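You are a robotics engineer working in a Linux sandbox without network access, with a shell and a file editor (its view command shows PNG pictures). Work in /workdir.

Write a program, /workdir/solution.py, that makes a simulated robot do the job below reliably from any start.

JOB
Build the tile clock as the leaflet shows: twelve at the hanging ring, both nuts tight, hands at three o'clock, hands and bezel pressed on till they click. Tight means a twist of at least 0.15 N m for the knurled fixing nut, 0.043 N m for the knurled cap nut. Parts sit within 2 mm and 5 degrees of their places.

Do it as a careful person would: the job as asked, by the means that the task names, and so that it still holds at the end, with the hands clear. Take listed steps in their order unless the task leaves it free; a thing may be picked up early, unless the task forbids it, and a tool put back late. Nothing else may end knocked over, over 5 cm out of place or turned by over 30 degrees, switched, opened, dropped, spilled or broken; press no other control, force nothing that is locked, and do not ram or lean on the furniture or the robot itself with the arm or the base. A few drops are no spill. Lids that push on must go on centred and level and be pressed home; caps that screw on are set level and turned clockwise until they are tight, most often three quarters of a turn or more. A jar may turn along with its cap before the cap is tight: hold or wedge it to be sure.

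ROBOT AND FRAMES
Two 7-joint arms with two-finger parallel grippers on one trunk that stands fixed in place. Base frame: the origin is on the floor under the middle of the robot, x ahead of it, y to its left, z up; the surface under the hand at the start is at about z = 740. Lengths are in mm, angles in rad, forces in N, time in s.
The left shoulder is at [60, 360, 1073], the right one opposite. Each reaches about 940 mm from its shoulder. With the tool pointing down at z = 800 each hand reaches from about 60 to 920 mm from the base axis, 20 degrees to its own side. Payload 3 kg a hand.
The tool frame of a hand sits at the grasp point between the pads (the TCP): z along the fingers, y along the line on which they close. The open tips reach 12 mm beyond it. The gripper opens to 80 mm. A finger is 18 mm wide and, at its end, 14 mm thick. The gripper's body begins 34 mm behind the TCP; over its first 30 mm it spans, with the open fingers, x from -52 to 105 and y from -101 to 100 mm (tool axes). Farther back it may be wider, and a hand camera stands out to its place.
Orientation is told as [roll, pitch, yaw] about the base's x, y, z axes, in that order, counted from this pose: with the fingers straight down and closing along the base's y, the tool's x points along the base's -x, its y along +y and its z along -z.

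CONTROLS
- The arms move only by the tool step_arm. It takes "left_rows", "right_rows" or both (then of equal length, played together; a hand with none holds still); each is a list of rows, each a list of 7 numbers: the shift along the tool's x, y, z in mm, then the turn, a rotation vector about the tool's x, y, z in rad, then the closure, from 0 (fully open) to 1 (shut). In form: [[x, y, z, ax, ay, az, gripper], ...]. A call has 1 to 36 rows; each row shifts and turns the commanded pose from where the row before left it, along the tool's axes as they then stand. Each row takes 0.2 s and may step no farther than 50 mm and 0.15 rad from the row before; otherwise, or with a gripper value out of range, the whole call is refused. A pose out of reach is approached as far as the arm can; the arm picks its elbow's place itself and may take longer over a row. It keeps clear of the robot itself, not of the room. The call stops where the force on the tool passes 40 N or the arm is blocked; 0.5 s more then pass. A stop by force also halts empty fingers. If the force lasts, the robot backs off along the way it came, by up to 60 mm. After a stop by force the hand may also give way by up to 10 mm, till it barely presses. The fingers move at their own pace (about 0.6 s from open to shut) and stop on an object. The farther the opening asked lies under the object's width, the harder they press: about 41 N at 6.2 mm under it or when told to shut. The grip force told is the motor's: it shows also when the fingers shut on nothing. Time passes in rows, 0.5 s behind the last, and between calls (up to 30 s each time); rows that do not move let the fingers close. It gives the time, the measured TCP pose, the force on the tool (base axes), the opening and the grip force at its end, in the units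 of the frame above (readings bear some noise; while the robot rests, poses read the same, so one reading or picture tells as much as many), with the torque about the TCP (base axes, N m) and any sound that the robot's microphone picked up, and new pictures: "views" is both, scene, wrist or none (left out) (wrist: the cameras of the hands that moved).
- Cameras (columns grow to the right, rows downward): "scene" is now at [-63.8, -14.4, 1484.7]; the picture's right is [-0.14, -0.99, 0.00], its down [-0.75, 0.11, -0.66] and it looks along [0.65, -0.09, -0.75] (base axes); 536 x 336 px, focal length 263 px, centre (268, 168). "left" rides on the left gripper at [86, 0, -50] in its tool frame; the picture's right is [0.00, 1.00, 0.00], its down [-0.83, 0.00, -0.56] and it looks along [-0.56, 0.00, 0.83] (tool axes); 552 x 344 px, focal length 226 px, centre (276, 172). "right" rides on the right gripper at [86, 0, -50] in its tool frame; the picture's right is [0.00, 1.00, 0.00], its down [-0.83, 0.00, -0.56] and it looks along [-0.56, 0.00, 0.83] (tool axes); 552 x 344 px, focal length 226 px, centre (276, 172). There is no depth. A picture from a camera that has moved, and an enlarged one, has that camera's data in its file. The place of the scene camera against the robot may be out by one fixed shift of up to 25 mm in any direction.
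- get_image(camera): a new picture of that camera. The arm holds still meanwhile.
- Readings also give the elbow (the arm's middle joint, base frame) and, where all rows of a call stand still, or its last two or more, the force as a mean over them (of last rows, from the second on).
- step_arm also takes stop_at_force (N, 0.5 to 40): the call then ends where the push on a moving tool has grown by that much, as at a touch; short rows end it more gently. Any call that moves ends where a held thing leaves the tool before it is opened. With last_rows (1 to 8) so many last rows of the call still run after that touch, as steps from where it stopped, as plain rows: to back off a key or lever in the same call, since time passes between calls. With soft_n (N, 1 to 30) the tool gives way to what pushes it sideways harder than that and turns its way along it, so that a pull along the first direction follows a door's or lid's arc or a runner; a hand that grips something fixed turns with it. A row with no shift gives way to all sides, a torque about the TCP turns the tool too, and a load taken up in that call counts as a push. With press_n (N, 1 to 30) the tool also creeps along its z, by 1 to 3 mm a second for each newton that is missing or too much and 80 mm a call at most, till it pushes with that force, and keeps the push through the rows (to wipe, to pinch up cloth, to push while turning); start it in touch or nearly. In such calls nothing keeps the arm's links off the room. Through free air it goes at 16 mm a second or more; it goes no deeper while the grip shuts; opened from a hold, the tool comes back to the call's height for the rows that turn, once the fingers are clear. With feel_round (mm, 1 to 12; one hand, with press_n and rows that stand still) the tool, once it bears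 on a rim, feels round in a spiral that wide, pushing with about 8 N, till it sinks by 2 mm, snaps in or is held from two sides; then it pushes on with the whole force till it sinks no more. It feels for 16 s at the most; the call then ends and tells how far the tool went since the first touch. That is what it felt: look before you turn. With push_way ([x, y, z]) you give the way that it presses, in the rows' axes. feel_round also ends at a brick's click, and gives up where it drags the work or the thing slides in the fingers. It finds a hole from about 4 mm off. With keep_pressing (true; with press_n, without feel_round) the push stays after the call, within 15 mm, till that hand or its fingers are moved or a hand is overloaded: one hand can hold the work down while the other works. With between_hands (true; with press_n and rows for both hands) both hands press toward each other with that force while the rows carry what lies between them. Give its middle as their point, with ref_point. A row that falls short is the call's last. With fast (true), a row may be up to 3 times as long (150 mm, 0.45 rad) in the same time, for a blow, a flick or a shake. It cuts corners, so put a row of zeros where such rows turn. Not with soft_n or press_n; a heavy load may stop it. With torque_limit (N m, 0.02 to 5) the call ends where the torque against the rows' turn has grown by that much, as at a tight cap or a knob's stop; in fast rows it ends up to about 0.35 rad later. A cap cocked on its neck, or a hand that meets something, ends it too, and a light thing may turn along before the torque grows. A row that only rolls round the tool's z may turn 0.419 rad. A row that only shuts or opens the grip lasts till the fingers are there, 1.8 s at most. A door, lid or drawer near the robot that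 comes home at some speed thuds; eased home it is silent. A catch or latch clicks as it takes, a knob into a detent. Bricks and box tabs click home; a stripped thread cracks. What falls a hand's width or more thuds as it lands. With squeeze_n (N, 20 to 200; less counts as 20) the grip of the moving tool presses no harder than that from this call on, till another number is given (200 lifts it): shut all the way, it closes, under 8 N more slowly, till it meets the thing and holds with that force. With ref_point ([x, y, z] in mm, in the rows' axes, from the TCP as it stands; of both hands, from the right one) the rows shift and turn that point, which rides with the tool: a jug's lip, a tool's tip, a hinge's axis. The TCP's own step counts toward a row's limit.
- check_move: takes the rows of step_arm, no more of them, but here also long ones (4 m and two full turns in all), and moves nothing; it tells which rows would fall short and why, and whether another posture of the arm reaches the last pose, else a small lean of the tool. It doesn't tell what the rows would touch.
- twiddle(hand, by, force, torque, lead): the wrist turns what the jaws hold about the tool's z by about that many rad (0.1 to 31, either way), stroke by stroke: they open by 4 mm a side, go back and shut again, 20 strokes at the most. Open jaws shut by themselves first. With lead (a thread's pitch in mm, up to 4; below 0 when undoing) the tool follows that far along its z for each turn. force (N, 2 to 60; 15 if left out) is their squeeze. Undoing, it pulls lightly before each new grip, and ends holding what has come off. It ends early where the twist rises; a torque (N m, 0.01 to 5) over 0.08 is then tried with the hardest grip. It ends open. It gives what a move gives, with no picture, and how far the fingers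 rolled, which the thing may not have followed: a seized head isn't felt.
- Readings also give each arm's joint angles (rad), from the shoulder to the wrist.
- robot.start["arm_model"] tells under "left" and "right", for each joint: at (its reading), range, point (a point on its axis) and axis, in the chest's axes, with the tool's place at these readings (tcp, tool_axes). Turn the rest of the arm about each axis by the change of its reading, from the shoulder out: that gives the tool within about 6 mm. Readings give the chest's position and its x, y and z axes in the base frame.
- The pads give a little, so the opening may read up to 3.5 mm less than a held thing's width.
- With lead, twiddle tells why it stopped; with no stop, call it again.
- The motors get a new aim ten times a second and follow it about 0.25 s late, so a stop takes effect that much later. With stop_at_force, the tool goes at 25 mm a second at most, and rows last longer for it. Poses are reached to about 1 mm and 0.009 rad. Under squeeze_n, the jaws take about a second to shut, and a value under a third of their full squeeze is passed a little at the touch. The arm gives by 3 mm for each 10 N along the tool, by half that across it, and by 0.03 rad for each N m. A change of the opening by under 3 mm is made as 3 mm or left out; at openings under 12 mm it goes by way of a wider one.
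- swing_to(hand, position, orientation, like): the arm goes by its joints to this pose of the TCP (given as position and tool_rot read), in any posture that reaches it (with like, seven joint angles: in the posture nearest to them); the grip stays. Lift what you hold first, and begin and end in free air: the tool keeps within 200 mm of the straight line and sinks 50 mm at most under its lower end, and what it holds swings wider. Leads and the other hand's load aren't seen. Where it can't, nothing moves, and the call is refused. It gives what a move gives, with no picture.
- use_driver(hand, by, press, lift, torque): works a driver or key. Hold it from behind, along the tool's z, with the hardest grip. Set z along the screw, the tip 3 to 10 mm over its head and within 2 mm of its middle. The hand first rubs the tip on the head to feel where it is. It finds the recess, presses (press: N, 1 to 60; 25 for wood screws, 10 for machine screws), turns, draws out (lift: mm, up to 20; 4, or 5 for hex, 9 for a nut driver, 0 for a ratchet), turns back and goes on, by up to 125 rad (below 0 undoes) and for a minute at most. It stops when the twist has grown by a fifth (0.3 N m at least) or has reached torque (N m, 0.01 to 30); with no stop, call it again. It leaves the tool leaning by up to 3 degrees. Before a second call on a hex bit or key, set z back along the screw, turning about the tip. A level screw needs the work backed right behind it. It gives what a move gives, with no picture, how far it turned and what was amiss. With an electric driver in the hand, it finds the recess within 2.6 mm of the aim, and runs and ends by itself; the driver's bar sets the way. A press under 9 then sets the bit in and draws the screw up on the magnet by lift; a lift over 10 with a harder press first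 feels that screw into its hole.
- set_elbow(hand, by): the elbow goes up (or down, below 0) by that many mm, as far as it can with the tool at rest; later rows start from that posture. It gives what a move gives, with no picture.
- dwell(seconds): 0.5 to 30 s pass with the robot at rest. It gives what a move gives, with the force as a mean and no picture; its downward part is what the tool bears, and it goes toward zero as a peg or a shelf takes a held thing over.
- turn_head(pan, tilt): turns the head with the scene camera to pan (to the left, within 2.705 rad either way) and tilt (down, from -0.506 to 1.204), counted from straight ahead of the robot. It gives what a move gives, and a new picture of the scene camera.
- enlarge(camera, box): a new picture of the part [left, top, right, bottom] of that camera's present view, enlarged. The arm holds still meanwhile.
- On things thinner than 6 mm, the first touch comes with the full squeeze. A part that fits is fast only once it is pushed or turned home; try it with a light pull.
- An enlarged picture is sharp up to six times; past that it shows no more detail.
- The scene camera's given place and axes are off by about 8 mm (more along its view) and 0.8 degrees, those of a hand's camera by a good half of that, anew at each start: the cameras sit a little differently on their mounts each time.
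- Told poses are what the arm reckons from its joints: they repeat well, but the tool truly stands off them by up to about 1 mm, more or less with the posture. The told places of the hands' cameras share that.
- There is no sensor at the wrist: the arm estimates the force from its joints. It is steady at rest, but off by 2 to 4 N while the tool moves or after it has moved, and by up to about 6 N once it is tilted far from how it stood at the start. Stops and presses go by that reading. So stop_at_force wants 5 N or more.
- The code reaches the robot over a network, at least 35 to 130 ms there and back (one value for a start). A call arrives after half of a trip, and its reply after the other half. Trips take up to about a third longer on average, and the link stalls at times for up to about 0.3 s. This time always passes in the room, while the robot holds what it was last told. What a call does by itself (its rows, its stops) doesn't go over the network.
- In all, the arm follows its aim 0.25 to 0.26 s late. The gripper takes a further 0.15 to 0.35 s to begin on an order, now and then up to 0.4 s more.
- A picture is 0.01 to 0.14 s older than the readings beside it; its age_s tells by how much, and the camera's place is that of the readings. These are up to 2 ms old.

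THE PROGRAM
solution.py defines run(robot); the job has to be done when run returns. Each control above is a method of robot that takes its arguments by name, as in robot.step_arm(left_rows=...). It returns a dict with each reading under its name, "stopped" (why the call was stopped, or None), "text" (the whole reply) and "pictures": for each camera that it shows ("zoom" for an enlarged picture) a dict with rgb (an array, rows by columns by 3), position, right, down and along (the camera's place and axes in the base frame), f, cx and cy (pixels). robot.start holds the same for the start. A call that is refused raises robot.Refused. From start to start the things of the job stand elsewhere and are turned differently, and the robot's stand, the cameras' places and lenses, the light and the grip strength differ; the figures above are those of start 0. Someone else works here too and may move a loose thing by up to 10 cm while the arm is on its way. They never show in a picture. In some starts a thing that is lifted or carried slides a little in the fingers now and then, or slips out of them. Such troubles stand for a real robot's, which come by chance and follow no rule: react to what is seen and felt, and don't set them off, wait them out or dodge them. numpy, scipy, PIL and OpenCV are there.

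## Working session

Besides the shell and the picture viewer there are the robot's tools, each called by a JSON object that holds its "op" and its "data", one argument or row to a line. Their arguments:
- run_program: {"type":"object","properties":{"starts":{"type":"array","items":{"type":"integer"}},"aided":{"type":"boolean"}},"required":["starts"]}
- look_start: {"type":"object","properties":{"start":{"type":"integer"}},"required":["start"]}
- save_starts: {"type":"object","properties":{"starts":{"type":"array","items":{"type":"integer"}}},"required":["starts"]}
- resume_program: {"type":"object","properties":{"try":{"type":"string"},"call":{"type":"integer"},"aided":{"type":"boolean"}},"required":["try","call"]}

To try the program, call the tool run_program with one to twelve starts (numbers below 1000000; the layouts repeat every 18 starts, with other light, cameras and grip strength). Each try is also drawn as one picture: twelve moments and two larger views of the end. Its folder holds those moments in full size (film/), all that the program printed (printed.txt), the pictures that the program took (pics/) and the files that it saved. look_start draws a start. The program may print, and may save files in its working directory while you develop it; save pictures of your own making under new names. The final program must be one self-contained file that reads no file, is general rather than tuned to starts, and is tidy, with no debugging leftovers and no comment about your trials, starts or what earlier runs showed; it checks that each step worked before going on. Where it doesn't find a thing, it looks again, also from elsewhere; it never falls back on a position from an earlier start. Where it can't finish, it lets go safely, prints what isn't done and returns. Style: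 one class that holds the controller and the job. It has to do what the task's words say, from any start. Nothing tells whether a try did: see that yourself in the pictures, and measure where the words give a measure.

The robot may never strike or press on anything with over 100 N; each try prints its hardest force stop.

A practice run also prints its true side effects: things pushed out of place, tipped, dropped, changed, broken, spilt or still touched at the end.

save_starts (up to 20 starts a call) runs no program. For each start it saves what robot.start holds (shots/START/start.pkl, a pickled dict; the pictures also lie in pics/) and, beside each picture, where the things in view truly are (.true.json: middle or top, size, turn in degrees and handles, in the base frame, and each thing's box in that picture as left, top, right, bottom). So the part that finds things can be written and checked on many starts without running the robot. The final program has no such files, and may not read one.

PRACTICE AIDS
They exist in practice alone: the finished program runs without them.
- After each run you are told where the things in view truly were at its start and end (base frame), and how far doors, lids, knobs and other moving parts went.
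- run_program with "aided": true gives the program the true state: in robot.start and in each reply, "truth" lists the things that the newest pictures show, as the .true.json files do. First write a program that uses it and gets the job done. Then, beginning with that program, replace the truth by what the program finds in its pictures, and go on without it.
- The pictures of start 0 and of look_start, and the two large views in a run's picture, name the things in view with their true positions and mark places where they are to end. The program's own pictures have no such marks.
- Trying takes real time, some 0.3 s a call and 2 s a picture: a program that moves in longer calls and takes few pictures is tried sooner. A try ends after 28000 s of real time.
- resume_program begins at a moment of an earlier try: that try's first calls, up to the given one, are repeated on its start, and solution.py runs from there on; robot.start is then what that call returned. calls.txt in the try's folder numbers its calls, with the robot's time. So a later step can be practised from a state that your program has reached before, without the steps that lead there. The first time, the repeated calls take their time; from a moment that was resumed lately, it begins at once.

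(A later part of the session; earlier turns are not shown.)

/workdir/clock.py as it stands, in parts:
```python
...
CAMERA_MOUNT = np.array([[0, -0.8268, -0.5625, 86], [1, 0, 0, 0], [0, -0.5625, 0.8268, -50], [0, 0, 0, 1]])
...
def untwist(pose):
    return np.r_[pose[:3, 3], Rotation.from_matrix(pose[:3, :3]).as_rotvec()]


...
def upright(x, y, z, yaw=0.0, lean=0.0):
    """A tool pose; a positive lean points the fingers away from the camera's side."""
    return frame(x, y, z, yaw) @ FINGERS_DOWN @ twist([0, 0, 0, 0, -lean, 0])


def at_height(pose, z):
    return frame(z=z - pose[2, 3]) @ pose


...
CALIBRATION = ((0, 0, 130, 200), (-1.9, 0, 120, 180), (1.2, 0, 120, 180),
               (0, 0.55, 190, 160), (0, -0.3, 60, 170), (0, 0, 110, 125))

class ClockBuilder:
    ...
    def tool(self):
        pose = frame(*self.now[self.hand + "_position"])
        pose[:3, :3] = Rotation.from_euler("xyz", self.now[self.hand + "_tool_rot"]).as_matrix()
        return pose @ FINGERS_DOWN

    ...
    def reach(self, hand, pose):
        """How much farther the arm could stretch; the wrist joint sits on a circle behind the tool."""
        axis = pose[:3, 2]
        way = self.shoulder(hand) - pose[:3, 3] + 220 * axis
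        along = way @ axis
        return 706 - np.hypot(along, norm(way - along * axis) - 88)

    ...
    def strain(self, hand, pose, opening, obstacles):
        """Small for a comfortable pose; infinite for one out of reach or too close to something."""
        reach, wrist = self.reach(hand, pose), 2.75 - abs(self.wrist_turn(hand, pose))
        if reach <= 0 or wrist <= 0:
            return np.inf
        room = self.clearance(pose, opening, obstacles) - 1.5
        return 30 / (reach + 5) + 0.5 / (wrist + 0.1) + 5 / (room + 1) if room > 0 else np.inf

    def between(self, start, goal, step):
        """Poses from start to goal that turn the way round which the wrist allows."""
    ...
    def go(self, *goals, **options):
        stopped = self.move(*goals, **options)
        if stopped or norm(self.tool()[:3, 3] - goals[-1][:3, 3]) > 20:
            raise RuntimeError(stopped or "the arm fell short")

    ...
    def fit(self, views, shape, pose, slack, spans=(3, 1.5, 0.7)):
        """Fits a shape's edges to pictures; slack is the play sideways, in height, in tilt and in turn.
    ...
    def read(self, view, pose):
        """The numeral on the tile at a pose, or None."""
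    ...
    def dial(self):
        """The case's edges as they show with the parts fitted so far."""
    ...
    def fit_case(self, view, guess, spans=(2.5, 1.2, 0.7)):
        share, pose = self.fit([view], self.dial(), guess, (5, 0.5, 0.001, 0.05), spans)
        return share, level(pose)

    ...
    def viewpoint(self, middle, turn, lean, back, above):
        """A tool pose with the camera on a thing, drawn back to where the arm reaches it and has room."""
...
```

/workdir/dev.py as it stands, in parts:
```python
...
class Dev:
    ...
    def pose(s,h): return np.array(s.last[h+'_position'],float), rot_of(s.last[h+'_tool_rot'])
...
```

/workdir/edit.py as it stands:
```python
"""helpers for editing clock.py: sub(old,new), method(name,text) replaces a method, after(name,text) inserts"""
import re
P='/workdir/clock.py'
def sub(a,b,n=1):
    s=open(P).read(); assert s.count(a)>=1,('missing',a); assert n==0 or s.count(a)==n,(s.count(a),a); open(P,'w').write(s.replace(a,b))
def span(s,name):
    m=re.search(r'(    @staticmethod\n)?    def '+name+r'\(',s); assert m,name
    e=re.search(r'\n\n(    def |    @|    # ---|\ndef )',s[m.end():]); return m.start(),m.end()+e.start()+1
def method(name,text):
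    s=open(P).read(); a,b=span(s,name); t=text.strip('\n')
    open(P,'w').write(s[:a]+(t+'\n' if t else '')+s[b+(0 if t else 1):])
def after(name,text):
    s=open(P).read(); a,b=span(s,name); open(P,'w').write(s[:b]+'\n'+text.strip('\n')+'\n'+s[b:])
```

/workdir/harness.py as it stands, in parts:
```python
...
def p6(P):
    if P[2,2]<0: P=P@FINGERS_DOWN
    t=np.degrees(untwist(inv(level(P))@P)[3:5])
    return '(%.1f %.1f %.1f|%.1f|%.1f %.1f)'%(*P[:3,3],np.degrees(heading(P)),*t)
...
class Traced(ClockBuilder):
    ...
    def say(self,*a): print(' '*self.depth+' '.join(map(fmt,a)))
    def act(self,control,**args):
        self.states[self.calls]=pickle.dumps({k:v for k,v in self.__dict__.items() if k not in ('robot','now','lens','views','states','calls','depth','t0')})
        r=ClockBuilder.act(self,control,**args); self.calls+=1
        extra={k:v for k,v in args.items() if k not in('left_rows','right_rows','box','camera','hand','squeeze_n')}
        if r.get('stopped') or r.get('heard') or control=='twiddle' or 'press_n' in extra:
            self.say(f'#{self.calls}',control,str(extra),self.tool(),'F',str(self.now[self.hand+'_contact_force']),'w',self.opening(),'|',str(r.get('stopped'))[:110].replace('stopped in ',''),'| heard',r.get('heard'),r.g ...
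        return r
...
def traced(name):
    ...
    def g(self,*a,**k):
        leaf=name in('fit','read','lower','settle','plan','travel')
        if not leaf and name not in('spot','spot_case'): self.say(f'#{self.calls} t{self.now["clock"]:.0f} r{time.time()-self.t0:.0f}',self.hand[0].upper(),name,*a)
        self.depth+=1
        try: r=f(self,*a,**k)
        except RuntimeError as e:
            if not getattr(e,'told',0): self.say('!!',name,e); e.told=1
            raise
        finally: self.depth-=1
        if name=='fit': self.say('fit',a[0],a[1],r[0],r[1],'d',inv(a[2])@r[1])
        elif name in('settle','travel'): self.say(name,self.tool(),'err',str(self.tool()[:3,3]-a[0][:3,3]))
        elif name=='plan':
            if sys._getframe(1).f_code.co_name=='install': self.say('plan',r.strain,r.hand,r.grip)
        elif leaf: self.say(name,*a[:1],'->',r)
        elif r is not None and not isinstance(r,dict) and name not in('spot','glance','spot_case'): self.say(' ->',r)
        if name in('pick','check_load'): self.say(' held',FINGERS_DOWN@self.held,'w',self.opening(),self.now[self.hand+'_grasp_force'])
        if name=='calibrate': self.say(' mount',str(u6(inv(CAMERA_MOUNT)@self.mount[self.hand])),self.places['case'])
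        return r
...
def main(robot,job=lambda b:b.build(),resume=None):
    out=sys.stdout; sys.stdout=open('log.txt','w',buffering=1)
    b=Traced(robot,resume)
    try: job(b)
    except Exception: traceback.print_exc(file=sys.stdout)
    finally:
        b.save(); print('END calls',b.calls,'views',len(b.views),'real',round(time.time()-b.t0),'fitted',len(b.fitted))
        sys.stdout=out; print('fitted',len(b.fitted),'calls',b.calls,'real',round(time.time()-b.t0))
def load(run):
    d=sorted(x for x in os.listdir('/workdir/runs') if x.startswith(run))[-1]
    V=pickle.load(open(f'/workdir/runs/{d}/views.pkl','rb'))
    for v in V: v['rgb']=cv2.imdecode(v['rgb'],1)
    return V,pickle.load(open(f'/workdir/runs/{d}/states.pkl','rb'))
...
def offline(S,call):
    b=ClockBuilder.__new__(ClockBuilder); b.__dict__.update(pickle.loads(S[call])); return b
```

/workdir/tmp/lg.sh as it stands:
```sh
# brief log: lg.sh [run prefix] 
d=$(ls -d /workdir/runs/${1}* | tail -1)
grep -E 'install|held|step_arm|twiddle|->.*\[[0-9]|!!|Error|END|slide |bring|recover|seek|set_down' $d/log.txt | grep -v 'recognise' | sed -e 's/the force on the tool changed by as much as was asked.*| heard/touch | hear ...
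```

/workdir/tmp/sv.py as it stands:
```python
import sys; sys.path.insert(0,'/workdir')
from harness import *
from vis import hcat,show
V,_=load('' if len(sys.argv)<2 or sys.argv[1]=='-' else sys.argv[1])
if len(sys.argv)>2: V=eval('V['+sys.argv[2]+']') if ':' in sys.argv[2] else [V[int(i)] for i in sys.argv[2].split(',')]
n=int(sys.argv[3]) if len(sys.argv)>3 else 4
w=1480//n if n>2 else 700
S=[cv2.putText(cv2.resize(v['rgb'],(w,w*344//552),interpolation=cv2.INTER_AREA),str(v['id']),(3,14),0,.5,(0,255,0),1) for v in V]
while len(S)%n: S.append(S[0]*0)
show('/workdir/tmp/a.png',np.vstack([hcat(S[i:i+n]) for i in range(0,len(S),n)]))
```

View /workdir/tmp/a.png

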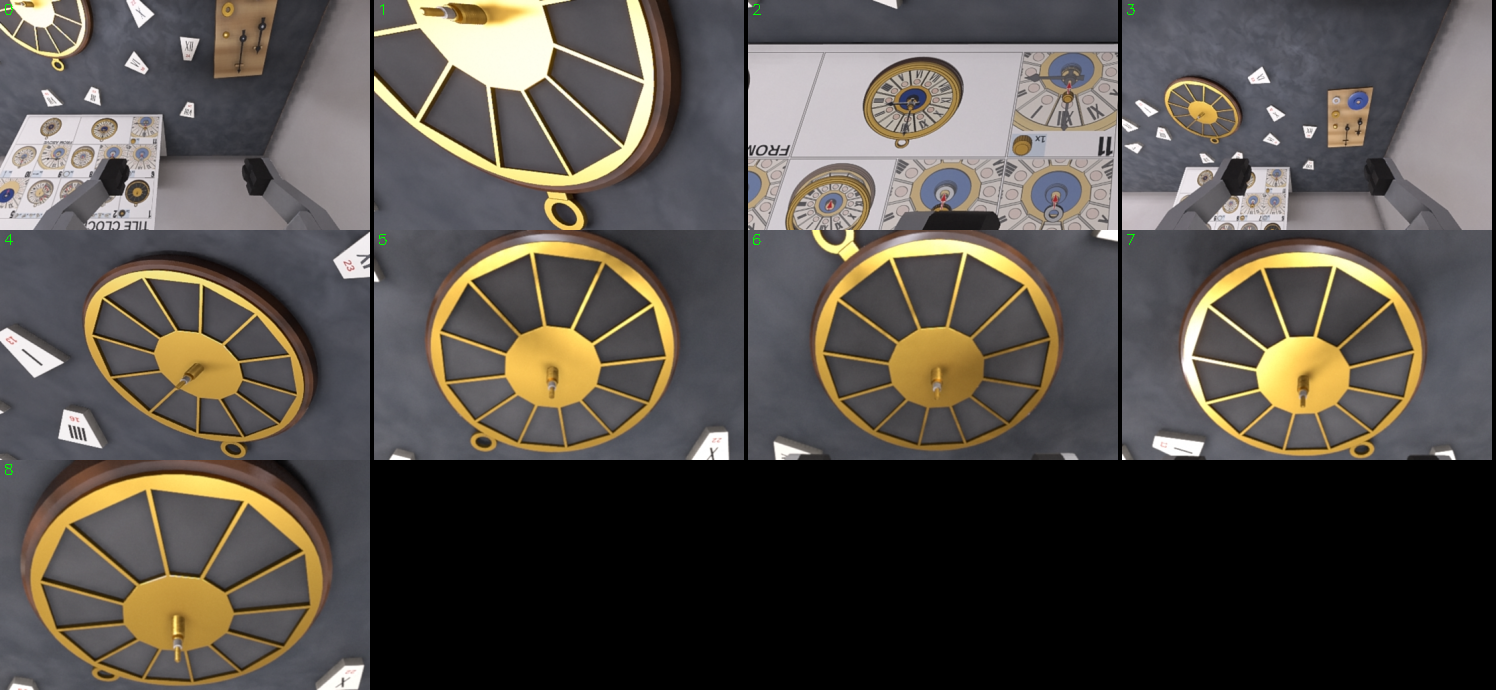

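```bash
cd /workdir && tail -4 runs/023_start0/calls.txt | cut -c1-600; grep -n 'calibrate' -A14 runs/022_start0/log.txt | grep travel | head -12; python3 - <<'EOF'
import sys; sys.path.insert(0,'/workdir')
from harness import *
V,S=load('023')
b=offline(S,19)
for st in CALIBRATION:
    p=b.viewpoint(b.places['case'],*st); print(p6(p),b.reach('right',p))
import pickle
st=pickle.load(open('shots/0/start.pkl','rb'))
for j in st['arm_model']['right']['joints'] if 'joints' in st['arm_model']['right'] else [st['arm_model']['right']]: print(j)
EOF
```

```text
16 25.3 s enlarge
17 28.7 s step_arm
18 28.8 s enlarge
19 30.8 s step_arm
17-   travel (521.5 -92.3 912.7|30.2|0.1 -0.1) err [-0.01  0.37 -0.67]
19-   travel (585.4 -94.3 893.5|138.9|0.1 0.2) err [ 0.18 -1.36  0.13]
21-   travel (533.7 -49.0 893.5|-38.7|0.1 -0.1) err [0.66 0.37 0.13]
23-   travel (481.2 -116.2 926.2|30.3|0.3 -31.4) err [-0.03 -0.2   0.5 ]
25-   travel (566.0 -66.5 859.8|30.0|-0.2 17.1) err [ 0.03  0.41 -0.39]
27-   travel (538.5 -82.8 838.5|29.9|0.2 0.1) err [-0.31 -0.16  0.13]
30-  travel (379.4 -419.2 950.8|0.1|0.0 -0.1) err [-0.6  0.8  0.8]
32-   travel (523.8 -46.8 915.0|-41.3|-0.1 -0.0) err [-1.61 -0.86  1.18]
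34-   travel (587.6 -57.3 894.2|-150.0|-0.1 0.3) err [-0.4   0.54  0.38]
36-   travel (529.4 -90.4 893.9|27.6|-0.4 0.1) err [0.95 0.25 0.08]
38-   travel (490.5 -15.4 927.1|-41.0|0.2 -31.2) err [ 0.17 -0.06  0.95]
40-   travel (563.7 -80.3 859.7|-40.8|-0.0 17.0) err [-0.43 -0.58 -0.94]
(519.7 -92.3 913.2|30.2|0.0 0.0) 257.97707949745956
(583.4 -92.4 893.2|139.1|0.0 0.0) 204.5549217261089
(531.1 -49.0 893.2|-38.5|0.0 0.0) 227.7791778568428
(479.5 -115.7 925.6|30.2|0.0 -31.5) 410.5480835637548
(564.1 -66.4 860.1|30.2|0.0 17.2) 141.23888867355902
(537.0 -82.2 838.2|30.2|0.0 0.0) 241.80986510369013
{'at': [0.37176, 0.00017, 0.07261, 2.31413, -0.00052, 0.82676, 0.44436], 'range': [[-2.86234, 2.86234], [-1.72788, 1.72788], [-2.86234, 2.86234], [0.10472, 3.03687], [-2.86234, 2.86234], [-0.57596, 3.12414], [-3.64774, 2.07694]], 'point': [[60.0, -360.0, 0.0], [60.0, -360.0, 0.0], [60.1, -360.0, 316.0], [134.6, -324.5, 316.0], [440.2, -179.0, 116.8], [440.2, -179.0, 116.8], [519.7, -141.2, 9.8]], 'axis': [[0.0, 0.0, 1.0], [-0.3632, 0.9317, 0.0], [0.0002, 0.0001, 1.0], [-0.4299, 0.9029, 0.0], [0.6646, 0.3164, -0.6769], [-0.4302, 0.9027, -0.0003], [0.0005, -0.0002, -1.0]], 'slides': [False, False, False, False, False, False, False], 'tcp': [519.7, -141.2, -90.2], 'tool_axes': [[-1.0, -0.0003, -0.0005], [-0.0003, 1.0, -0.0002], [0.0005, -0.0002, -1.0]]}
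```

```bash
cd /workdir && python3 - <<'EOF'
s=open('harness.py').read()
s=s.replace("""self.say('!!',name,e); e.told=1""","""self.say('!!',name,e,self.tool(),str(self.now[self.hand+'_joint angles'])); e.told=1""")
s=s.replace("""    except Exception: traceback.print_exc(file=sys.stdout)""","""    except Exception as e: print('EXC',repr(e),[(f.name,f.lineno) for f in traceback.extract_tb(e.__traceback__) if 'harness' not in f.filename])""")
open('harness.py','w').write(s)
EOF
cat > solution.py <<'EOF'
import sys; sys.path.insert(0,'/workdir')
from harness import *
def job(b):
    print(b.now['right_joint angles'],b.tool())
    g=b.viewpoint(b.places['case'],*CALIBRATION[4])
    ends=[at_height(pose, max(840, pose[2, 3])) for pose in (b.tool(), g)]
    poses=[b.tool()]
    for goal in (*ends,g): poses+=b.between(poses[-1],goal,45)
    rows=[[*map(float,untwist(inv(a)@c)),0] for a,c in zip(poses,poses[1:])]
    print(np.array(rows))
    print(b.robot.check_move(right_rows=rows)['text'])
    r=b.robot.step_arm(right_rows=rows); print(r['text'])
    r=b.robot.dwell(seconds=1); print(r['text'])
def run(robot): main(robot,job,resume=('023',18))
EOF
```

```text
(no output)
```

{"op": "resume_program", "data": {
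  "try": "023_start0",
  "call": 18
}}

```text
start 0: the program ran to its end; ended at 32 s after 3 calls; force stops 0; side effects: none; picture: runs/024_start0/film.png
truly, at the start (base frame, mm): round walnut clock case middle [574.0, -77.0, 770.0], turned -97.0 degrees; hour one tile middle [549.0, -252.0, 745.0], turned -66.0 degrees; hour two tile middle [512.0, -338.0, 745.0], turned -39.0 degrees; hour three tile middle [767.0, -30.0, 745.0], turned -116.0 degrees; hour four tile middle [649.0, -255.0, 745.0], turned -110.0 degrees; hour five tile middle [716.0, -389.0, 745.0], turned -154.0 degrees; hour six tile middle [682.0, 110.0, 745.0], turned 139.0 degrees; hour seven tile middle [775.0, -158.0, 745.0], turned -83.0 degrees; hour eight tile middle [815.0, 240.0, 745.0], turned -103.0 degrees; hour nine tile middle [611.0, -352.0, 745.0], turned -71.0 degrees; hour ten tile middle [567.0, 131.0, 745.0], turned -56.0 degrees; hour eleven tile middle [456.0, 100.0, 745.0], turned 19.0 degrees; hour twelve tile middle [645.0, 237.0, 745.0], turned 84.0 degrees; blue centre disc middle [522.0, 375.0, 760.0], turned -86.0 degrees; thick steel washer middle [519.0, 313.0, 758.0], turned -86.0 degrees; knurled fixing nut middle [567.0, 316.0, 757.0], turned -86.0 degrees
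truly, at the end (base frame, mm): round walnut clock case middle [574.0, -77.0, 770.0], turned -97.0 degrees; hour one tile middle [549.0, -252.0, 745.0], turned -66.0 degrees; hour two tile middle [512.0, -338.0, 745.0], turned -39.0 degrees; hour three tile middle [767.0, -30.0, 745.0], turned -116.0 degrees; hour four tile middle [649.0, -255.0, 745.0], turned -110.0 degrees; hour six tile middle [682.0, 110.0, 745.0], turned 139.0 degrees; hour seven tile middle [775.0, -158.0, 745.0], turned -83.0 degrees; hour eight tile middle [815.0, 240.0, 745.0], turned -103.0 degrees; hour ten tile middle [567.0, 131.0, 745.0], turned -56.0 degrees; hour eleven tile middle [456.0, 100.0, 745.0], turned 19.0 degrees; hour twelve tile middle [645.0, 237.0, 745.0], turned 84.0 degrees; blue centre disc middle [522.0, 375.0, 760.0], turned -86.0 degrees; thick steel washer middle [519.0, 313.0, 758.0], turned -86.0 degrees; knurled fixing nut middle [567.0, 316.0, 757.0], turned -86.0 degrees; short spade hand middle [617.0, 397.0, 760.0], turned 4.0 degrees; long spade hand middle [652.0, 361.0, 760.0], turned -86.0 degrees
fitted 0 calls 18 real 2
```

```bash
cd /workdir && cat $(ls -d runs/* | tail -1)/log.txt | cut -c1-400 | grep -v 'left_\|chest'
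```

```text
[1.004, 0.098, -0.719, 2.546, -1.478, -0.185, 1.304] [[  -0.74   -0.51    0.45  479.2 ]
 [  -0.43    0.86    0.27 -116.  ]
 [  -0.52    0.     -0.85  925.7 ]
 [   0.      0.      0.      1.  ]]
[[  0.     0.    -0.    -0.     0.    -0.     0.  ]
 [ -7.13  -0.08  15.31   0.     0.12   0.     0.  ]
 [ -8.92  -0.07  14.33   0.     0.12   0.     0.  ]
 [-10.59  -0.05  13.15   0.     0.12   0.     0.  ]
 [-12.1   -0.03  11.78   0.     0.12   0.     0.  ]
 [-13.43  -0.02  10.24   0.     0.12   0.     0.  ]
 [-14.56  -0.01   8.54   0.     0.12   0.     0.  ]
 [-15.49   0.01   6.73   0.     0.12   0.     0.  ]
 [  0.     0.    -0.    -0.     0.    -0.     0.  ]]
right hand would fall short: row 3, 4, 5, 6, 7, 8 (row 3: joint 6, 7 at its end (1 is at the shoulder); short by 12.0 mm and 0.087 rad; another posture of the arm reaches the last pose)
clock: 30.6
right_position: [495.6, -106.9, 912.2]
right_tool_rot: [0.005, -0.394, 0.529]
right_contact_force: [-0.2, 2.3, 2.9]
right_ft_torque: [-0.22, 0.19, -0.21]
right_gripper_width: 80.0
right_grasp_force: 0.1
right_joint angles: [1.377, 0.518, -1.126, 2.185, -2.014, -0.578, 2.077]
right_elbow: [169.2, -190.1, 1330.0]
right hand out of reach, approached as far as the arm can: row 3 (row 3: joint 6, 7 at its end (1 is at the shoulder); short by 12.0 mm and 0.087 rad)
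right joints allow a turn about the tool's z of: [0.0, -6.283]
head pan, tilt: [-0.143, 0.855]
clock: 32.2
right_position: [495.5, -107.3, 912.0]
right_tool_rot: [0.005, -0.394, 0.531]
right_contact_force: [0.4, 1.2, 2.7]
right_mean force: [0.53, 1.22, 2.71]
right_ft_torque: [-0.13, 0.2, -0.17]
right_gripper_width: 80.0
right_grasp_force: 0.1
right_joint angles: [1.377, 0.518, -1.126, 2.185, -2.014, -0.576, 2.075]
right_elbow: [169.2, -190.1, 1330.0]
head pan, tilt: [-0.143, 0.855]
END calls 18 views 0 real 2 fitted 0
```

```bash
cd /workdir && cat > tmp/k.py <<'EOF'
import numpy as np, json, glob
from scipy.optimize import least_squares
# planar arm: shoulder origin
def fk(q2,q4,q6):
    R=lambda a:np.array([[np.cos(a),np.sin(a)],[-np.sin(a),np.cos(a)]])
    p=R(q2)@[82.5,316]
    a=q2+q4
    p=p+R(a)@[-82.5,384]
    a=a+q6-np.pi
    return p+R(a)@[88,-207],a
print(fk(0,2.314,.827))
for z in (760,840,950,1080):
    out=[]
    for r in (300,350,400,450,500,550,600,700,780):
        s=least_squares(lambda q:np.r_[fk(*q)[0]-[r,z-1073],100*fk(*q)[1]],[.5,2,.6]).x
        out.append('%d:%.2f/%.2f/%.2f'%(r,*s))
    print(z,*out)
for s in range(18):
    t=json.load(open(glob.glob(f'shots/{s}/pics/*scene.true.json')[0]))
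    t=t if isinstance(t,list) else t['things']
    o=[]
    for x in t:
        m=np.array(x.get('middle') or x.get('top'))
        l,r=np.hypot(m[0]-60,m[1]-360),np.hypot(m[0]-60,m[1]+360)
        if min(l,r)<470:o.append('%s(%d,%d)L%d R%d'%(x['name'].split()[-1],m[0],m[1],l,r))
    print(s,*o)
EOF
python3 tmp/k.py
```

```text
(array([509.18726689, -90.03638227]), -0.0005926535897931018)
760 300:0.26/2.96/-0.08 350:0.30/2.82/0.02 400:0.36/2.67/0.11 450:0.42/2.52/0.20 500:0.50/2.35/0.29 550:0.58/2.18/0.38 600:0.67/1.99/0.48 700:0.90/1.53/0.71 780:1.21/0.93/1.00
840 300:-0.15/3.03/0.26 350:-0.03/2.88/0.29 400:0.08/2.73/0.34 450:0.18/2.57/0.40 500:0.28/2.40/0.46 550:0.38/2.22/0.54 600:0.49/2.03/0.62 700:0.75/1.58/0.82 780:1.05/1.02/1.07
950 300:-0.60/2.99/0.76 350:-0.41/2.84/0.71 400:-0.25/2.69/0.69 450:-0.10/2.54/0.71 500:0.03/2.37/0.74 550:0.16/2.20/0.78 600:0.29/2.01/0.84 700:0.58/1.55/1.01 780:0.92/0.97/1.25
1080 300:-0.82/2.76/1.20 350:-0.63/2.65/1.13 400:-0.46/2.51/1.09 450:-0.30/2.37/1.07 500:-0.15/2.22/1.07 550:0.00/2.04/1.10 600:0.15/1.85/1.14 700:0.48/1.37/1.29 780:1.02/0.47/1.64Traceback (most recent call last):
  File "/workdir/tmp/k.py", line 24, in <module>
    l,r=np.hypot(m[0]-60,m[1]-360),np.hypot(m[0]-60,m[1]+360)
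                 ~^^^
IndexError: too many indices for array: array is 0-dimensional, but 1 were indexed
```

```bash
cd /workdir && head -c 500 shots/0/pics/*scene.true.json; echo; sed -i "s/m=np.array(x.get('middle') or x.get('top'))/m=np.array(x.get('middle') or x.get('centre') or x.get('position'))/" tmp/k.py; python3 tmp/k.py | tail -18
```

```text
{"time_s": 0.0, "things": [{"name": "round walnut clock case", "centre": [574.0, -77.0, 770.0], "size": [212.0, 244.0, 61.0], "yaw": -97.0, "tilt": 0, "foot_top_z": [740.0, 801.0], "box": [232, 144, 291, 196]}, {"name": "hour one tile", "centre": [549.0, -252.0, 745.0], "size": [45.0, 50.0, 10.0], "yaw": -66.0, "tilt": 0, "foot_top_z": [740.0, 750.0], "box": [300, 160, 316, 174]}, {"name": "hour two tile", "centre": [512.0, -338.0, 745.0], "size": [45.0, 50.0, 10.0], "yaw": -39.0, "tilt": 0, "fo
0 tile(512,-338)L831 R452 disc(522,375)L462 R868 washer(519,313)L461 R814
1 tile(466,-128)L634 R467 tile(447,-288)L754 R393 tile(462,197)L433 R686 disc(513,378)L453 R865 washer(517,315)L459 R815
2 tile(494,-235)L736 R451
3 tile(443,-149)L637 R437 tile(499,-248)L749 R453 disc(520,385)L460 R875 washer(515,323)L456 R820
4 tile(475,-174)L676 R454 tile(397,-302)L742 R341
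5 tile(462,-325)L794 R403
6 tile(404,-183)L642 R386 tile(496,237)L453 R739
7 tile(444,-199)L678 R416 tile(451,-332)L794 R392 tile(378,75)L427 R538 disc(488,383)L428 R857 washer(475,322)L416 R798 nut(523,318)L464 R821
8 tile(444,-120)L614 R452 tile(365,27)L451 R492
9
10 tile(486,-270)L760 R435 tile(504,218)L466 R728 tile(410,85)L445 R566
11 tile(435,-314)L771 R377
12
13 tile(509,-277)L779 R456 tile(397,148)L398 R609
14 tile(481,-274)L761 R429 tile(424,239)L383 R700
15 tile(419,-197)L662 R394 tile(455,-353)L815 R395 tile(453,219)L417 R699 disc(495,366)L435 R846 washer(501,304)L444 R797
16 tile(439,-400)L849 R381 tile(467,174)L447 R671 disc(503,365)L443 R849 washer(515,304)L458 R804
17
```

```bash
cd /workdir && python3 - <<'EOF'
s=open('harness.py').read()
s=s.replace("""self.say(name,self.tool(),'err',str(self.tool()[:3,3]-a[0][:3,3]))""","""self.say(name,self.tool(),'err',str(self.tool()[:3,3]-a[0][:3,3]),'q',str(np.array(self.now[self.hand+'_joint angles'])))""")
open('harness.py','w').write(s)
EOF
cat > solution.py <<'EOF'
import sys; sys.path.insert(0,'/workdir')
from harness import *
def job(b):
    q=lambda:print(p6(b.tool()),np.array(b.now[b.hand+'_joint angles']))
    b.hand='right'; q()
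    p=upright(450,-330,1000)
    r=b.act('swing_to',hand='right',position=[450,-330,1000],orientation=[0,0,0],like=[0,0,0,2.3,0,.8,.8]); q(); print(r['text'][-300:])
    for x,y in ((397,-302),(370,-420)):
      for yaw in (0,1.5,2.9,3.5,-1.0,-1.7):
        for z in (840,757,840):
            try: b.go(upright(x,y,z,yaw),step=15 if z==757 else 45)
            except RuntimeError as e: print(e)
            q()
        try: b.go(upright(560,-100,840,yaw))
        except RuntimeError as e: print(e)
        q()
def run(robot): main(robot,job,resume=('023',18))
EOF
```

```text
(no output)
```

{"op": "resume_program", "data": {
  "try": "023_start0",
  "call": 18
}}

```text
start 0: the program ran to its end; ended at 144 s after 49 calls; force stops 0; side effects: none; picture: runs/025_start0/film.png
truly, at the start (base frame, mm): round walnut clock case middle [574.0, -77.0, 770.0], turned -97.0 degrees; hour one tile middle [549.0, -252.0, 745.0], turned -66.0 degrees; hour two tile middle [512.0, -338.0, 745.0], turned -39.0 degrees; hour three tile middle [767.0, -30.0, 745.0], turned -116.0 degrees; hour four tile middle [649.0, -255.0, 745.0], turned -110.0 degrees; hour five tile middle [716.0, -389.0, 745.0], turned -154.0 degrees; hour six tile middle [682.0, 110.0, 745.0], turned 139.0 degrees; hour seven tile middle [775.0, -158.0, 745.0], turned -83.0 degrees; hour eight tile middle [815.0, 240.0, 745.0], turned -103.0 degrees; hour nine tile middle [611.0, -352.0, 745.0], turned -71.0 degrees; hour ten tile middle [567.0, 131.0, 745.0], turned -56.0 degrees; hour eleven tile middle [456.0, 100.0, 745.0], turned 19.0 degrees; hour twelve tile middle [645.0, 237.0, 745.0], turned 84.0 degrees; blue centre disc middle [522.0, 375.0, 760.0], turned -86.0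 degrees; thick steel washer middle [519.0, 313.0, 758.0], turned -86.0 degrees; knurled fixing nut middle [567.0, 316.0, 757.0], turned -86.0 degrees
truly, at the end (base frame, mm): round walnut clock case middle [574.0, -77.0, 770.0], turned -97.0 degrees; hour one tile middle [549.0, -252.0, 745.0], turned -66.0 degrees; hour two tile middle [512.0, -338.0, 745.0], turned -39.0 degrees; hour three tile middle [767.0, -30.0, 745.0], turned -116.0 degrees; hour four tile middle [649.0, -255.0, 745.0], turned -110.0 degrees; hour five tile middle [716.0, -389.0, 745.0], turned -154.0 degrees; hour six tile middle [682.0, 110.0, 745.0], turned 139.0 degrees; hour seven tile middle [775.0, -158.0, 745.0], turned -83.0 degrees; hour eight tile middle [815.0, 240.0, 745.0], turned -103.0 degrees; hour nine tile middle [611.0, -352.0, 745.0], turned -71.0 degrees; hour ten tile middle [567.0, 131.0, 745.0], turned -56.0 degrees; hour eleven tile middle [456.0, 100.0, 745.0], turned 19.0 degrees; hour twelve tile middle [645.0, 237.0, 745.0], turned 84.0 degrees; blue centre disc middle [522.0, 375.0, 760.0], turned -86.0 degrees; thick steel washer middle [519.0, 313.0, 758.0], turned -86.0 degrees; knurled fixing nut middle [567.0, 316.0, 757.0], turned -86.0 degrees
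fitted 0 calls 67 real 51
```

```bash
cd /workdir && cat $(ls -d runs/* | tail -1)/log.txt | cut -c1-200 | grep -v 'left_\|chest'
```

```text
(479.3 -116.1 925.9|30.5|0.2 -31.3) [ 1.    0.1  -0.72  2.55 -1.48 -0.18  1.3 ]
(449.8 -330.2 999.9|-0.1|0.0 0.0) [ 0.46 -0.41 -0.39  2.67 -0.2   0.87  0.23]
.13]
right_gripper_width: 80.0
right_grasp_force: 0.1
right_joint angles: [0.463, -0.408, -0.393, 2.665, -0.201, 0.867, 0.232]
right_elbow: [24.1, -412.9, 1392.9]
head pan, tilt: [-0.143, 0.855]
(397.0 -302.5 839.9|-0.1|0.0 0.0) [ 0.54 -0.05 -0.39  2.9  -0.07  0.28  0.22]
(397.3 -301.2 757.2|-0.1|-0.1 0.0) [ 0.3   0.32 -0.01  2.82  0.46  0.01 -0.17]
(397.0 -302.6 839.9|0.5|-0.1 -0.1) [ 0.64 -0.05 -0.49  2.91 -0.1   0.28  0.23]
(560.8 -100.3 840.9|-0.4|0.2 0.3) [ 0.79  0.43 -0.3   2.16  0.24  0.58  0.32]
(397.4 -302.1 838.7|86.5|-0.2 -0.2) [ 0.44 -0.04 -0.28  2.91 -0.04  0.27 -1.31]
(396.9 -302.1 757.4|85.8|-0.0 -0.1) [ 0.25  0.31  0.01  2.83  0.34  0.   -1.58]
(397.6 -302.4 839.8|85.8|0.0 0.4) [ 0.55 -0.05 -0.4   2.9  -0.09  0.29 -1.26]
(560.3 -101.1 840.7|86.0|0.2 -0.2) [ 0.7   0.42 -0.21  2.17  0.17  0.57 -1.15]
(397.1 -300.9 840.2|166.1|0.1 0.2) [ 0.34 -0.05 -0.18  2.91 -0.04  0.28 -2.69]
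(397.0 -301.7 756.2|166.1|0.0 0.0) [ 0.23  0.32  0.01  2.83  0.27 -0.01 -2.93]
(397.1 -302.2 839.9|166.0|-0.0 0.1) [ 0.43 -0.05 -0.27  2.91 -0.05  0.28 -2.69]
(558.7 -100.7 840.7|166.1|0.0 0.0) [ 0.61  0.41 -0.12  2.18  0.09  0.56 -2.48]
(397.6 -301.4 840.1|-159.2|0.0 0.0) [ 0.31 -0.05 -0.15  2.9  -0.03  0.28 -3.32]
(397.8 -301.6 756.0|-159.2|0.0 0.0) [ 0.18  0.32  0.    2.84  0.04 -0.01 -3.36]
(396.5 -302.6 840.7|-159.7|0.0 0.0) [ 0.18 -0.05 -0.02  2.91 -0.    0.28 -3.32]
(560.2 -99.8 839.6|-159.7|0.1 -0.2) [ 0.37  0.42  0.1   2.17 -0.08  0.56 -2.96]
(398.3 -302.8 839.1|-57.4|0.1 -0.0) [ 0.62 -0.05 -0.47  2.9  -0.07  0.28  1.22]
(397.1 -301.9 756.6|-57.2|0.1 -0.0) [ 0.39  0.33 -0.05  2.79  0.71  0.02  0.63]
(396.2 -301.6 839.8|-57.1|-0.1 -0.1) [ 0.85 -0.06 -0.72  2.91 -0.15  0.29  1.27]
(559.9 -99.8 840.5|-57.2|-0.2 0.0) [ 0.85  0.44 -0.36  2.16  0.28  0.58  1.29]
(396.7 -302.4 838.8|-97.4|0.2 0.8) [ 0.83 -0.05 -0.69  2.91 -0.09  0.27  1.92]
(397.2 -301.9 757.9|-97.6|-0.0 -0.2) [ 0.54  0.34 -0.16  2.77  0.88  0.07  1.22]
(397.3 -302.4 839.5|-97.2|-0.1 -0.3) [ 1.01 -0.07 -0.89  2.9  -0.2   0.29  2.  ]
(560.0 -101.3 840.2|-97.3|-0.0 0.1) [ 1.05  0.49 -0.56  2.15  0.45  0.61  1.87]
(369.0 -418.4 840.7|-0.2|0.1 0.3) [ 0.55 -0.15 -0.85  2.97 -0.41  0.3   0.09]
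(370.9 -420.1 756.5|-0.0|0.0 -0.2) [ 0.23  0.33 -0.15  2.79  1.2   0.05 -1.11]
(370.3 -419.8 840.7|-0.0|0.0 -0.2) [ 0.67 -0.17 -1.01  2.96 -0.51  0.3   0.16]
(559.9 -99.3 838.3|-0.2|-0.3 0.2) [ 1.07  0.5  -0.57  2.15  0.46  0.62  0.17]
(370.3 -421.4 839.6|86.5|-0.3 -0.4) [ 0.58 -0.15 -0.9   2.97 -0.4   0.28 -1.44]
(370.2 -420.3 755.9|85.6|0.3 0.4) [ 0.27  0.34 -0.19  2.79  1.17  0.06 -2.57]
(370.4 -420.5 840.2|85.8|0.2 -0.2) [ 0.69 -0.17 -1.03  2.96 -0.5   0.31 -1.35]
(558.5 -98.8 839.1|86.0|-0.0 0.3) [ 1.1   0.5  -0.6   2.15  0.48  0.62 -1.34]
(370.1 -420.3 839.8|166.3|-0.3 -0.0) [ 0.61 -0.15 -0.93  2.97 -0.43  0.29 -2.81]
(371.2 -421.0 756.7|166.0|0.3 0.0) [-0.07  0.31  0.06  2.86  0.73 -0.03 -3.64]
(369.5 -419.9 840.3|166.5|-0.1 0.1) [ 0.28 -0.13 -0.54  2.98 -0.24  0.27 -2.94]
(561.2 -100.5 839.9|166.3|0.1 -0.1) [ 0.65  0.42 -0.16  2.16  0.12  0.56 -2.51]
(367.0 -419.2 838.8|-159.7|-0.1 0.3) [ 0.15 -0.12 -0.39  3.   -0.16  0.26 -3.58]
(370.4 -419.8 757.1|-159.7|-0.2 -0.2) [ 1.98 -0.43 -2.5   2.76 -1.42  0.25 -2.65]
(370.5 -419.9 840.1|-159.4|0.1 0.1) [ 0.86 -0.24 -1.26  2.94 -0.71  0.35 -3.21]
(559.1 -99.1 839.6|-159.4|0.3 -0.2) [ 2.66 -0.72 -2.17  2.11 -0.88  0.79 -2.45]
(370.1 -420.6 838.1|-57.4|0.2 0.3) [ 2.25  0.13 -2.34  2.97  0.37  0.28  0.55]
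(369.1 -420.7 757.4|-57.4|0.1 -0.1) [ 2.38 -0.34 -2.86  2.78 -1.28  0.1   1.78]
(370.9 -419.7 838.9|-57.2|-0.1 0.1) [ 1.84  0.25 -1.82  2.94  0.75  0.36  0.3 ]
(559.0 -100.3 839.9|-57.2|-0.2 0.1) [ 1.4   0.67 -0.92  2.12  0.81  0.75  0.95]
(370.5 -418.3 840.0|-97.5|0.2 -0.1) [ 1.79  0.34 -1.72  2.92  0.92  0.42  0.89]
(369.7 -420.1 757.1|-97.5|0.2 -0.1) [ 0.84  0.45 -0.7   2.75  1.47  0.28  0.43]
(370.8 -420.3 839.8|-97.1|-0.5 0.1) [ 1.81  0.29 -1.78  2.92  0.81  0.4   0.95]
(559.4 -100.8 841.4|-97.3|0.3 0.2) [ 1.43  0.7  -0.95  2.12  0.85  0.77  1.62]
END calls 67 views 0 real 51 fitted 0
```

```bash
cd /workdir && cat > tmp/e.py <<'EOF'
import sys; sys.path.insert(0,'/workdir')
from edit import *
sub('''               (0, 0.55, 190, 160), (0, -0.3''','''               (1.2, 0.5, 180, 160), (0, -0.3''')
sub('''        return 30 / (reach + 5) + 0.5 / (wrist + 0.1) + 5 / (room + 1) if room > 0 else np.inf''',
'''        return 30 / (reach + 5) + max(reach - 320, 0) / 40 + 0.5 / (wrist + 0.1) + 5 / (room + 1) if room > 0 else np.inf''')
sub('''        share, pose = self.fit([view], self.dial(), guess, (5, 0.5, 0.001, 0.05), spans)''',
'''        rise = 6 if self.mount[self.hand] is CAMERA_MOUNT else 0.5
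        share, pose = self.fit([view], self.dial(), guess, (5, rise, 0.001, 0.05), spans)''')
EOF
python3 tmp/e.py
cat > solution.py <<'EOF'
import sys; sys.path.insert(0,'/workdir')
from harness import *
def run(robot): main(robot)
EOF
```

```text
(no output)
```

{"op": "run_program", "data": {
  "starts": [0]
}}

```text
start 0: the program ran to its end; ended at 162 s after 125 calls; force stops 0; side effects: none; picture: runs/026_start0/film.png
truly, at the start (base frame, mm): round walnut clock case middle [574.0, -77.0, 770.0], turned -97.0 degrees; hour one tile middle [549.0, -252.0, 745.0], turned -66.0 degrees; hour two tile middle [512.0, -338.0, 745.0], turned -39.0 degrees; hour three tile middle [767.0, -30.0, 745.0], turned -116.0 degrees; hour four tile middle [649.0, -255.0, 745.0], turned -110.0 degrees; hour five tile middle [716.0, -389.0, 745.0], turned -154.0 degrees; hour six tile middle [682.0, 110.0, 745.0], turned 139.0 degrees; hour seven tile middle [775.0, -158.0, 745.0], turned -83.0 degrees; hour eight tile middle [815.0, 240.0, 745.0], turned -103.0 degrees; hour nine tile middle [611.0, -352.0, 745.0], turned -71.0 degrees; hour ten tile middle [567.0, 131.0, 745.0], turned -56.0 degrees; hour eleven tile middle [456.0, 100.0, 745.0], turned 19.0 degrees; hour twelve tile middle [645.0, 237.0, 745.0], turned 84.0 degrees; blue centre disc middle [522.0, 375.0, 760.0], turned -86.0 degrees; thick steel washer middle [519.0, 313.0, 758.0], turned -86.0 degrees; knurled fixing nut middle [567.0, 316.0, 757.0], turned -86.0 degrees
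truly, at the end (base frame, mm): round walnut clock case middle [574.0, -77.0, 770.0], turned -97.0 degrees; hour one tile middle [549.0, -252.0, 745.0], turned -66.0 degrees; hour two tile middle [512.0, -338.0, 745.0], turned -39.0 degrees; hour three tile middle [550.0, -139.0, 765.0], turned 173.0 degrees; hour four tile middle [649.0, -255.0, 745.0], turned -110.0 degrees; hour five tile middle [716.0, -389.0, 745.0], turned -154.0 degrees; hour six tile middle [683.0, 176.0, 745.0], turned 125.0 degrees; hour seven tile middle [775.0, -158.0, 745.0], turned -83.0 degrees; hour eight tile middle [815.0, 240.0, 745.0], turned -103.0 degrees; hour nine tile middle [611.0, -352.0, 745.0], turned -71.0 degrees; hour ten tile middle [567.0, 131.0, 745.0], turned -56.0 degrees; hour eleven tile middle [456.0, 100.0, 745.0], turned 19.0 degrees; hour twelve tile middle [622.0, -83.0, 765.0], turned -97.0 degrees; blue centre disc middle [522.0, 375.0, 760.0], turned -86.0 degrees; thick steel washer middle [519.0, 313.0, 758.0], turned -86.0 degrees; knurled fixing nut middle [567.0, 316.0, 757.0], turned -86.0 degrees
fitted 2 calls 125 real 144
```

```bash
cd /workdir && sed -i "s/'install|held/'EXC|mount|install|held/" tmp/lg.sh && bash tmp/lg.sh | grep -v 'touch | heard\|stop (' | cut -c1-170
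```

```text
   mount [ 0.3   1.97 -6.74  0.    0.06 -0.07] (558.6 -74.9 764.2|-6.9|0.0 0.0)
   mount [-0.25  2.33 -5.49  0.22 -0.08  0.19] (558.2 -74.6 763.1|-7.2|0.0 0.0)
 #67 t71 r63 R install XII
   held (-0.3 0.0 -16.6|90.2|-0.2 -0.2) w 48.70 40.90
    held (-0.4 0.1 -16.4|90.2|-0.2 -0.4) w 48.70 41.00
   -> [0.98 (65.0 -0.1 -4.5|0.2|-0.1 -0.0)]
 #87 t102 r90 L install III
  #87 t102 r90 L bring III
   #87 t102 r90 L slide_goal III <function ClockBuilder.bring.<locals>.<lambda> at 0x7fd8f37d3c40> 160
   #87 t102 r91 L slide III (725.5 -29.9 739.3|-26.2|-0.1 -0.2)
   held (0.2 0.0 -16.8|-90.0|0.3 -0.0) w 48.70 40.80
    held (0.2 -0.2 -17.0|-90.0|0.1 0.2) w 48.70 40.30
   -> [0.84 (-0.4 -65.1 -3.4|-89.5|0.2 -0.0)]
 #115 t147 r134 R install VI
   !! pick the grip on the VI is wrong (681.0 110.9 757.3|-41.2|0.1 -0.2) [-0.021, 0.901, 0.445, 1.663, -0.55, 0.702, -0.014]
EXC RuntimeError('the grip on the VI is wrong') [('build', 962), ('install', 931), ('pick', 814)]
END calls 125 views 59 real 144 fitted 2
```

```bash
cd /workdir && cut -c1-190 runs/026_start0/log.txt | tail -18; python3 tmp/sv.py 026 -3: 3; tail -12 runs/026_start0/calls.txt
```

```text
   fit [v56] shape 0.84 (549.6 -139.2 761.0|-96.6|0.2 -0.0) d (0.1 -0.4 0.6|0.5|0.2 -0.0)
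   -> [0.84 (-0.4 -65.1 -3.4|-89.5|0.2 -0.0)]
 #115 t147 r134 R install VI
  plan 1.03 left (0.0 0.0 17.0|90.0|0.0 0.0)
  travel (378.6 -419.3 950.6|-0.5|0.1 -0.0) err [-1.4  0.7  0.6] q [ 0.06 -0.52 -0.28  2.92 -0.2   0.74 -0.03]
  #116 t150 r135 L pick VI (0.0 0.0 17.0|90.0|0.0 0.0)
   travel (681.0 110.8 839.0|-41.8|0.1 0.1) err [-0.25 -0.17 -0.07] q [-0.06  0.74  0.5   1.71 -0.47  0.81 -0.07]
   #118 t153 r137 L glance VI
     fit [v57] VI 1.00 (681.4 111.1 739.9|-131.4|0.3 -0.0) d (-0.2 0.0 0.3|0.0|0.1 -0.0)
     fit [v57] VI 1.00 (681.4 111.1 739.9|-131.4|0.1 -0.0) d (-0.2 -0.0 0.3|0.0|0.1 -0.0)
    read v57 -> VI
   lower (681.4 111.1 766.9|-41.4|0.0 0.0) -> 0.63
   fit [v57 v58] VI 0.50 (681.3 111.2 740.1|-131.4|0.3 -0.1) d (-0.0 -0.1 0.2|0.0|0.1 -0.0)
   lower (681.3 111.2 757.1|-41.4|0.0 0.0) -> -0.17
   settle (681.1 110.9 757.4|-41.2|-0.1 0.1) err [-0.23 -0.28  0.33] q [-0.02  0.9   0.45  1.66 -0.55  0.71 -0.02]
   !! pick the grip on the VI is wrong (681.0 110.9 757.3|-41.2|0.1 -0.2) [-0.021, 0.901, 0.445, 1.663, -0.55, 0.702, -0.014]
EXC RuntimeError('the grip on the VI is wrong') [('build', 962), ('install', 931), ('pick', 814)]
END calls 125 views 59 real 144 fitted 2
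114 146.9 s enlarge
115 147.0 s enlarge
116 149.6 s step_arm
117 150.6 s step_arm
118 153.3 s step_arm
119 153.4 s enlarge
120 157.0 s step_arm
121 157.1 s enlarge
122 158.3 s step_arm
123 159.1 s step_arm
124 159.8 s step_arm
125 161.6 s step_arm
```

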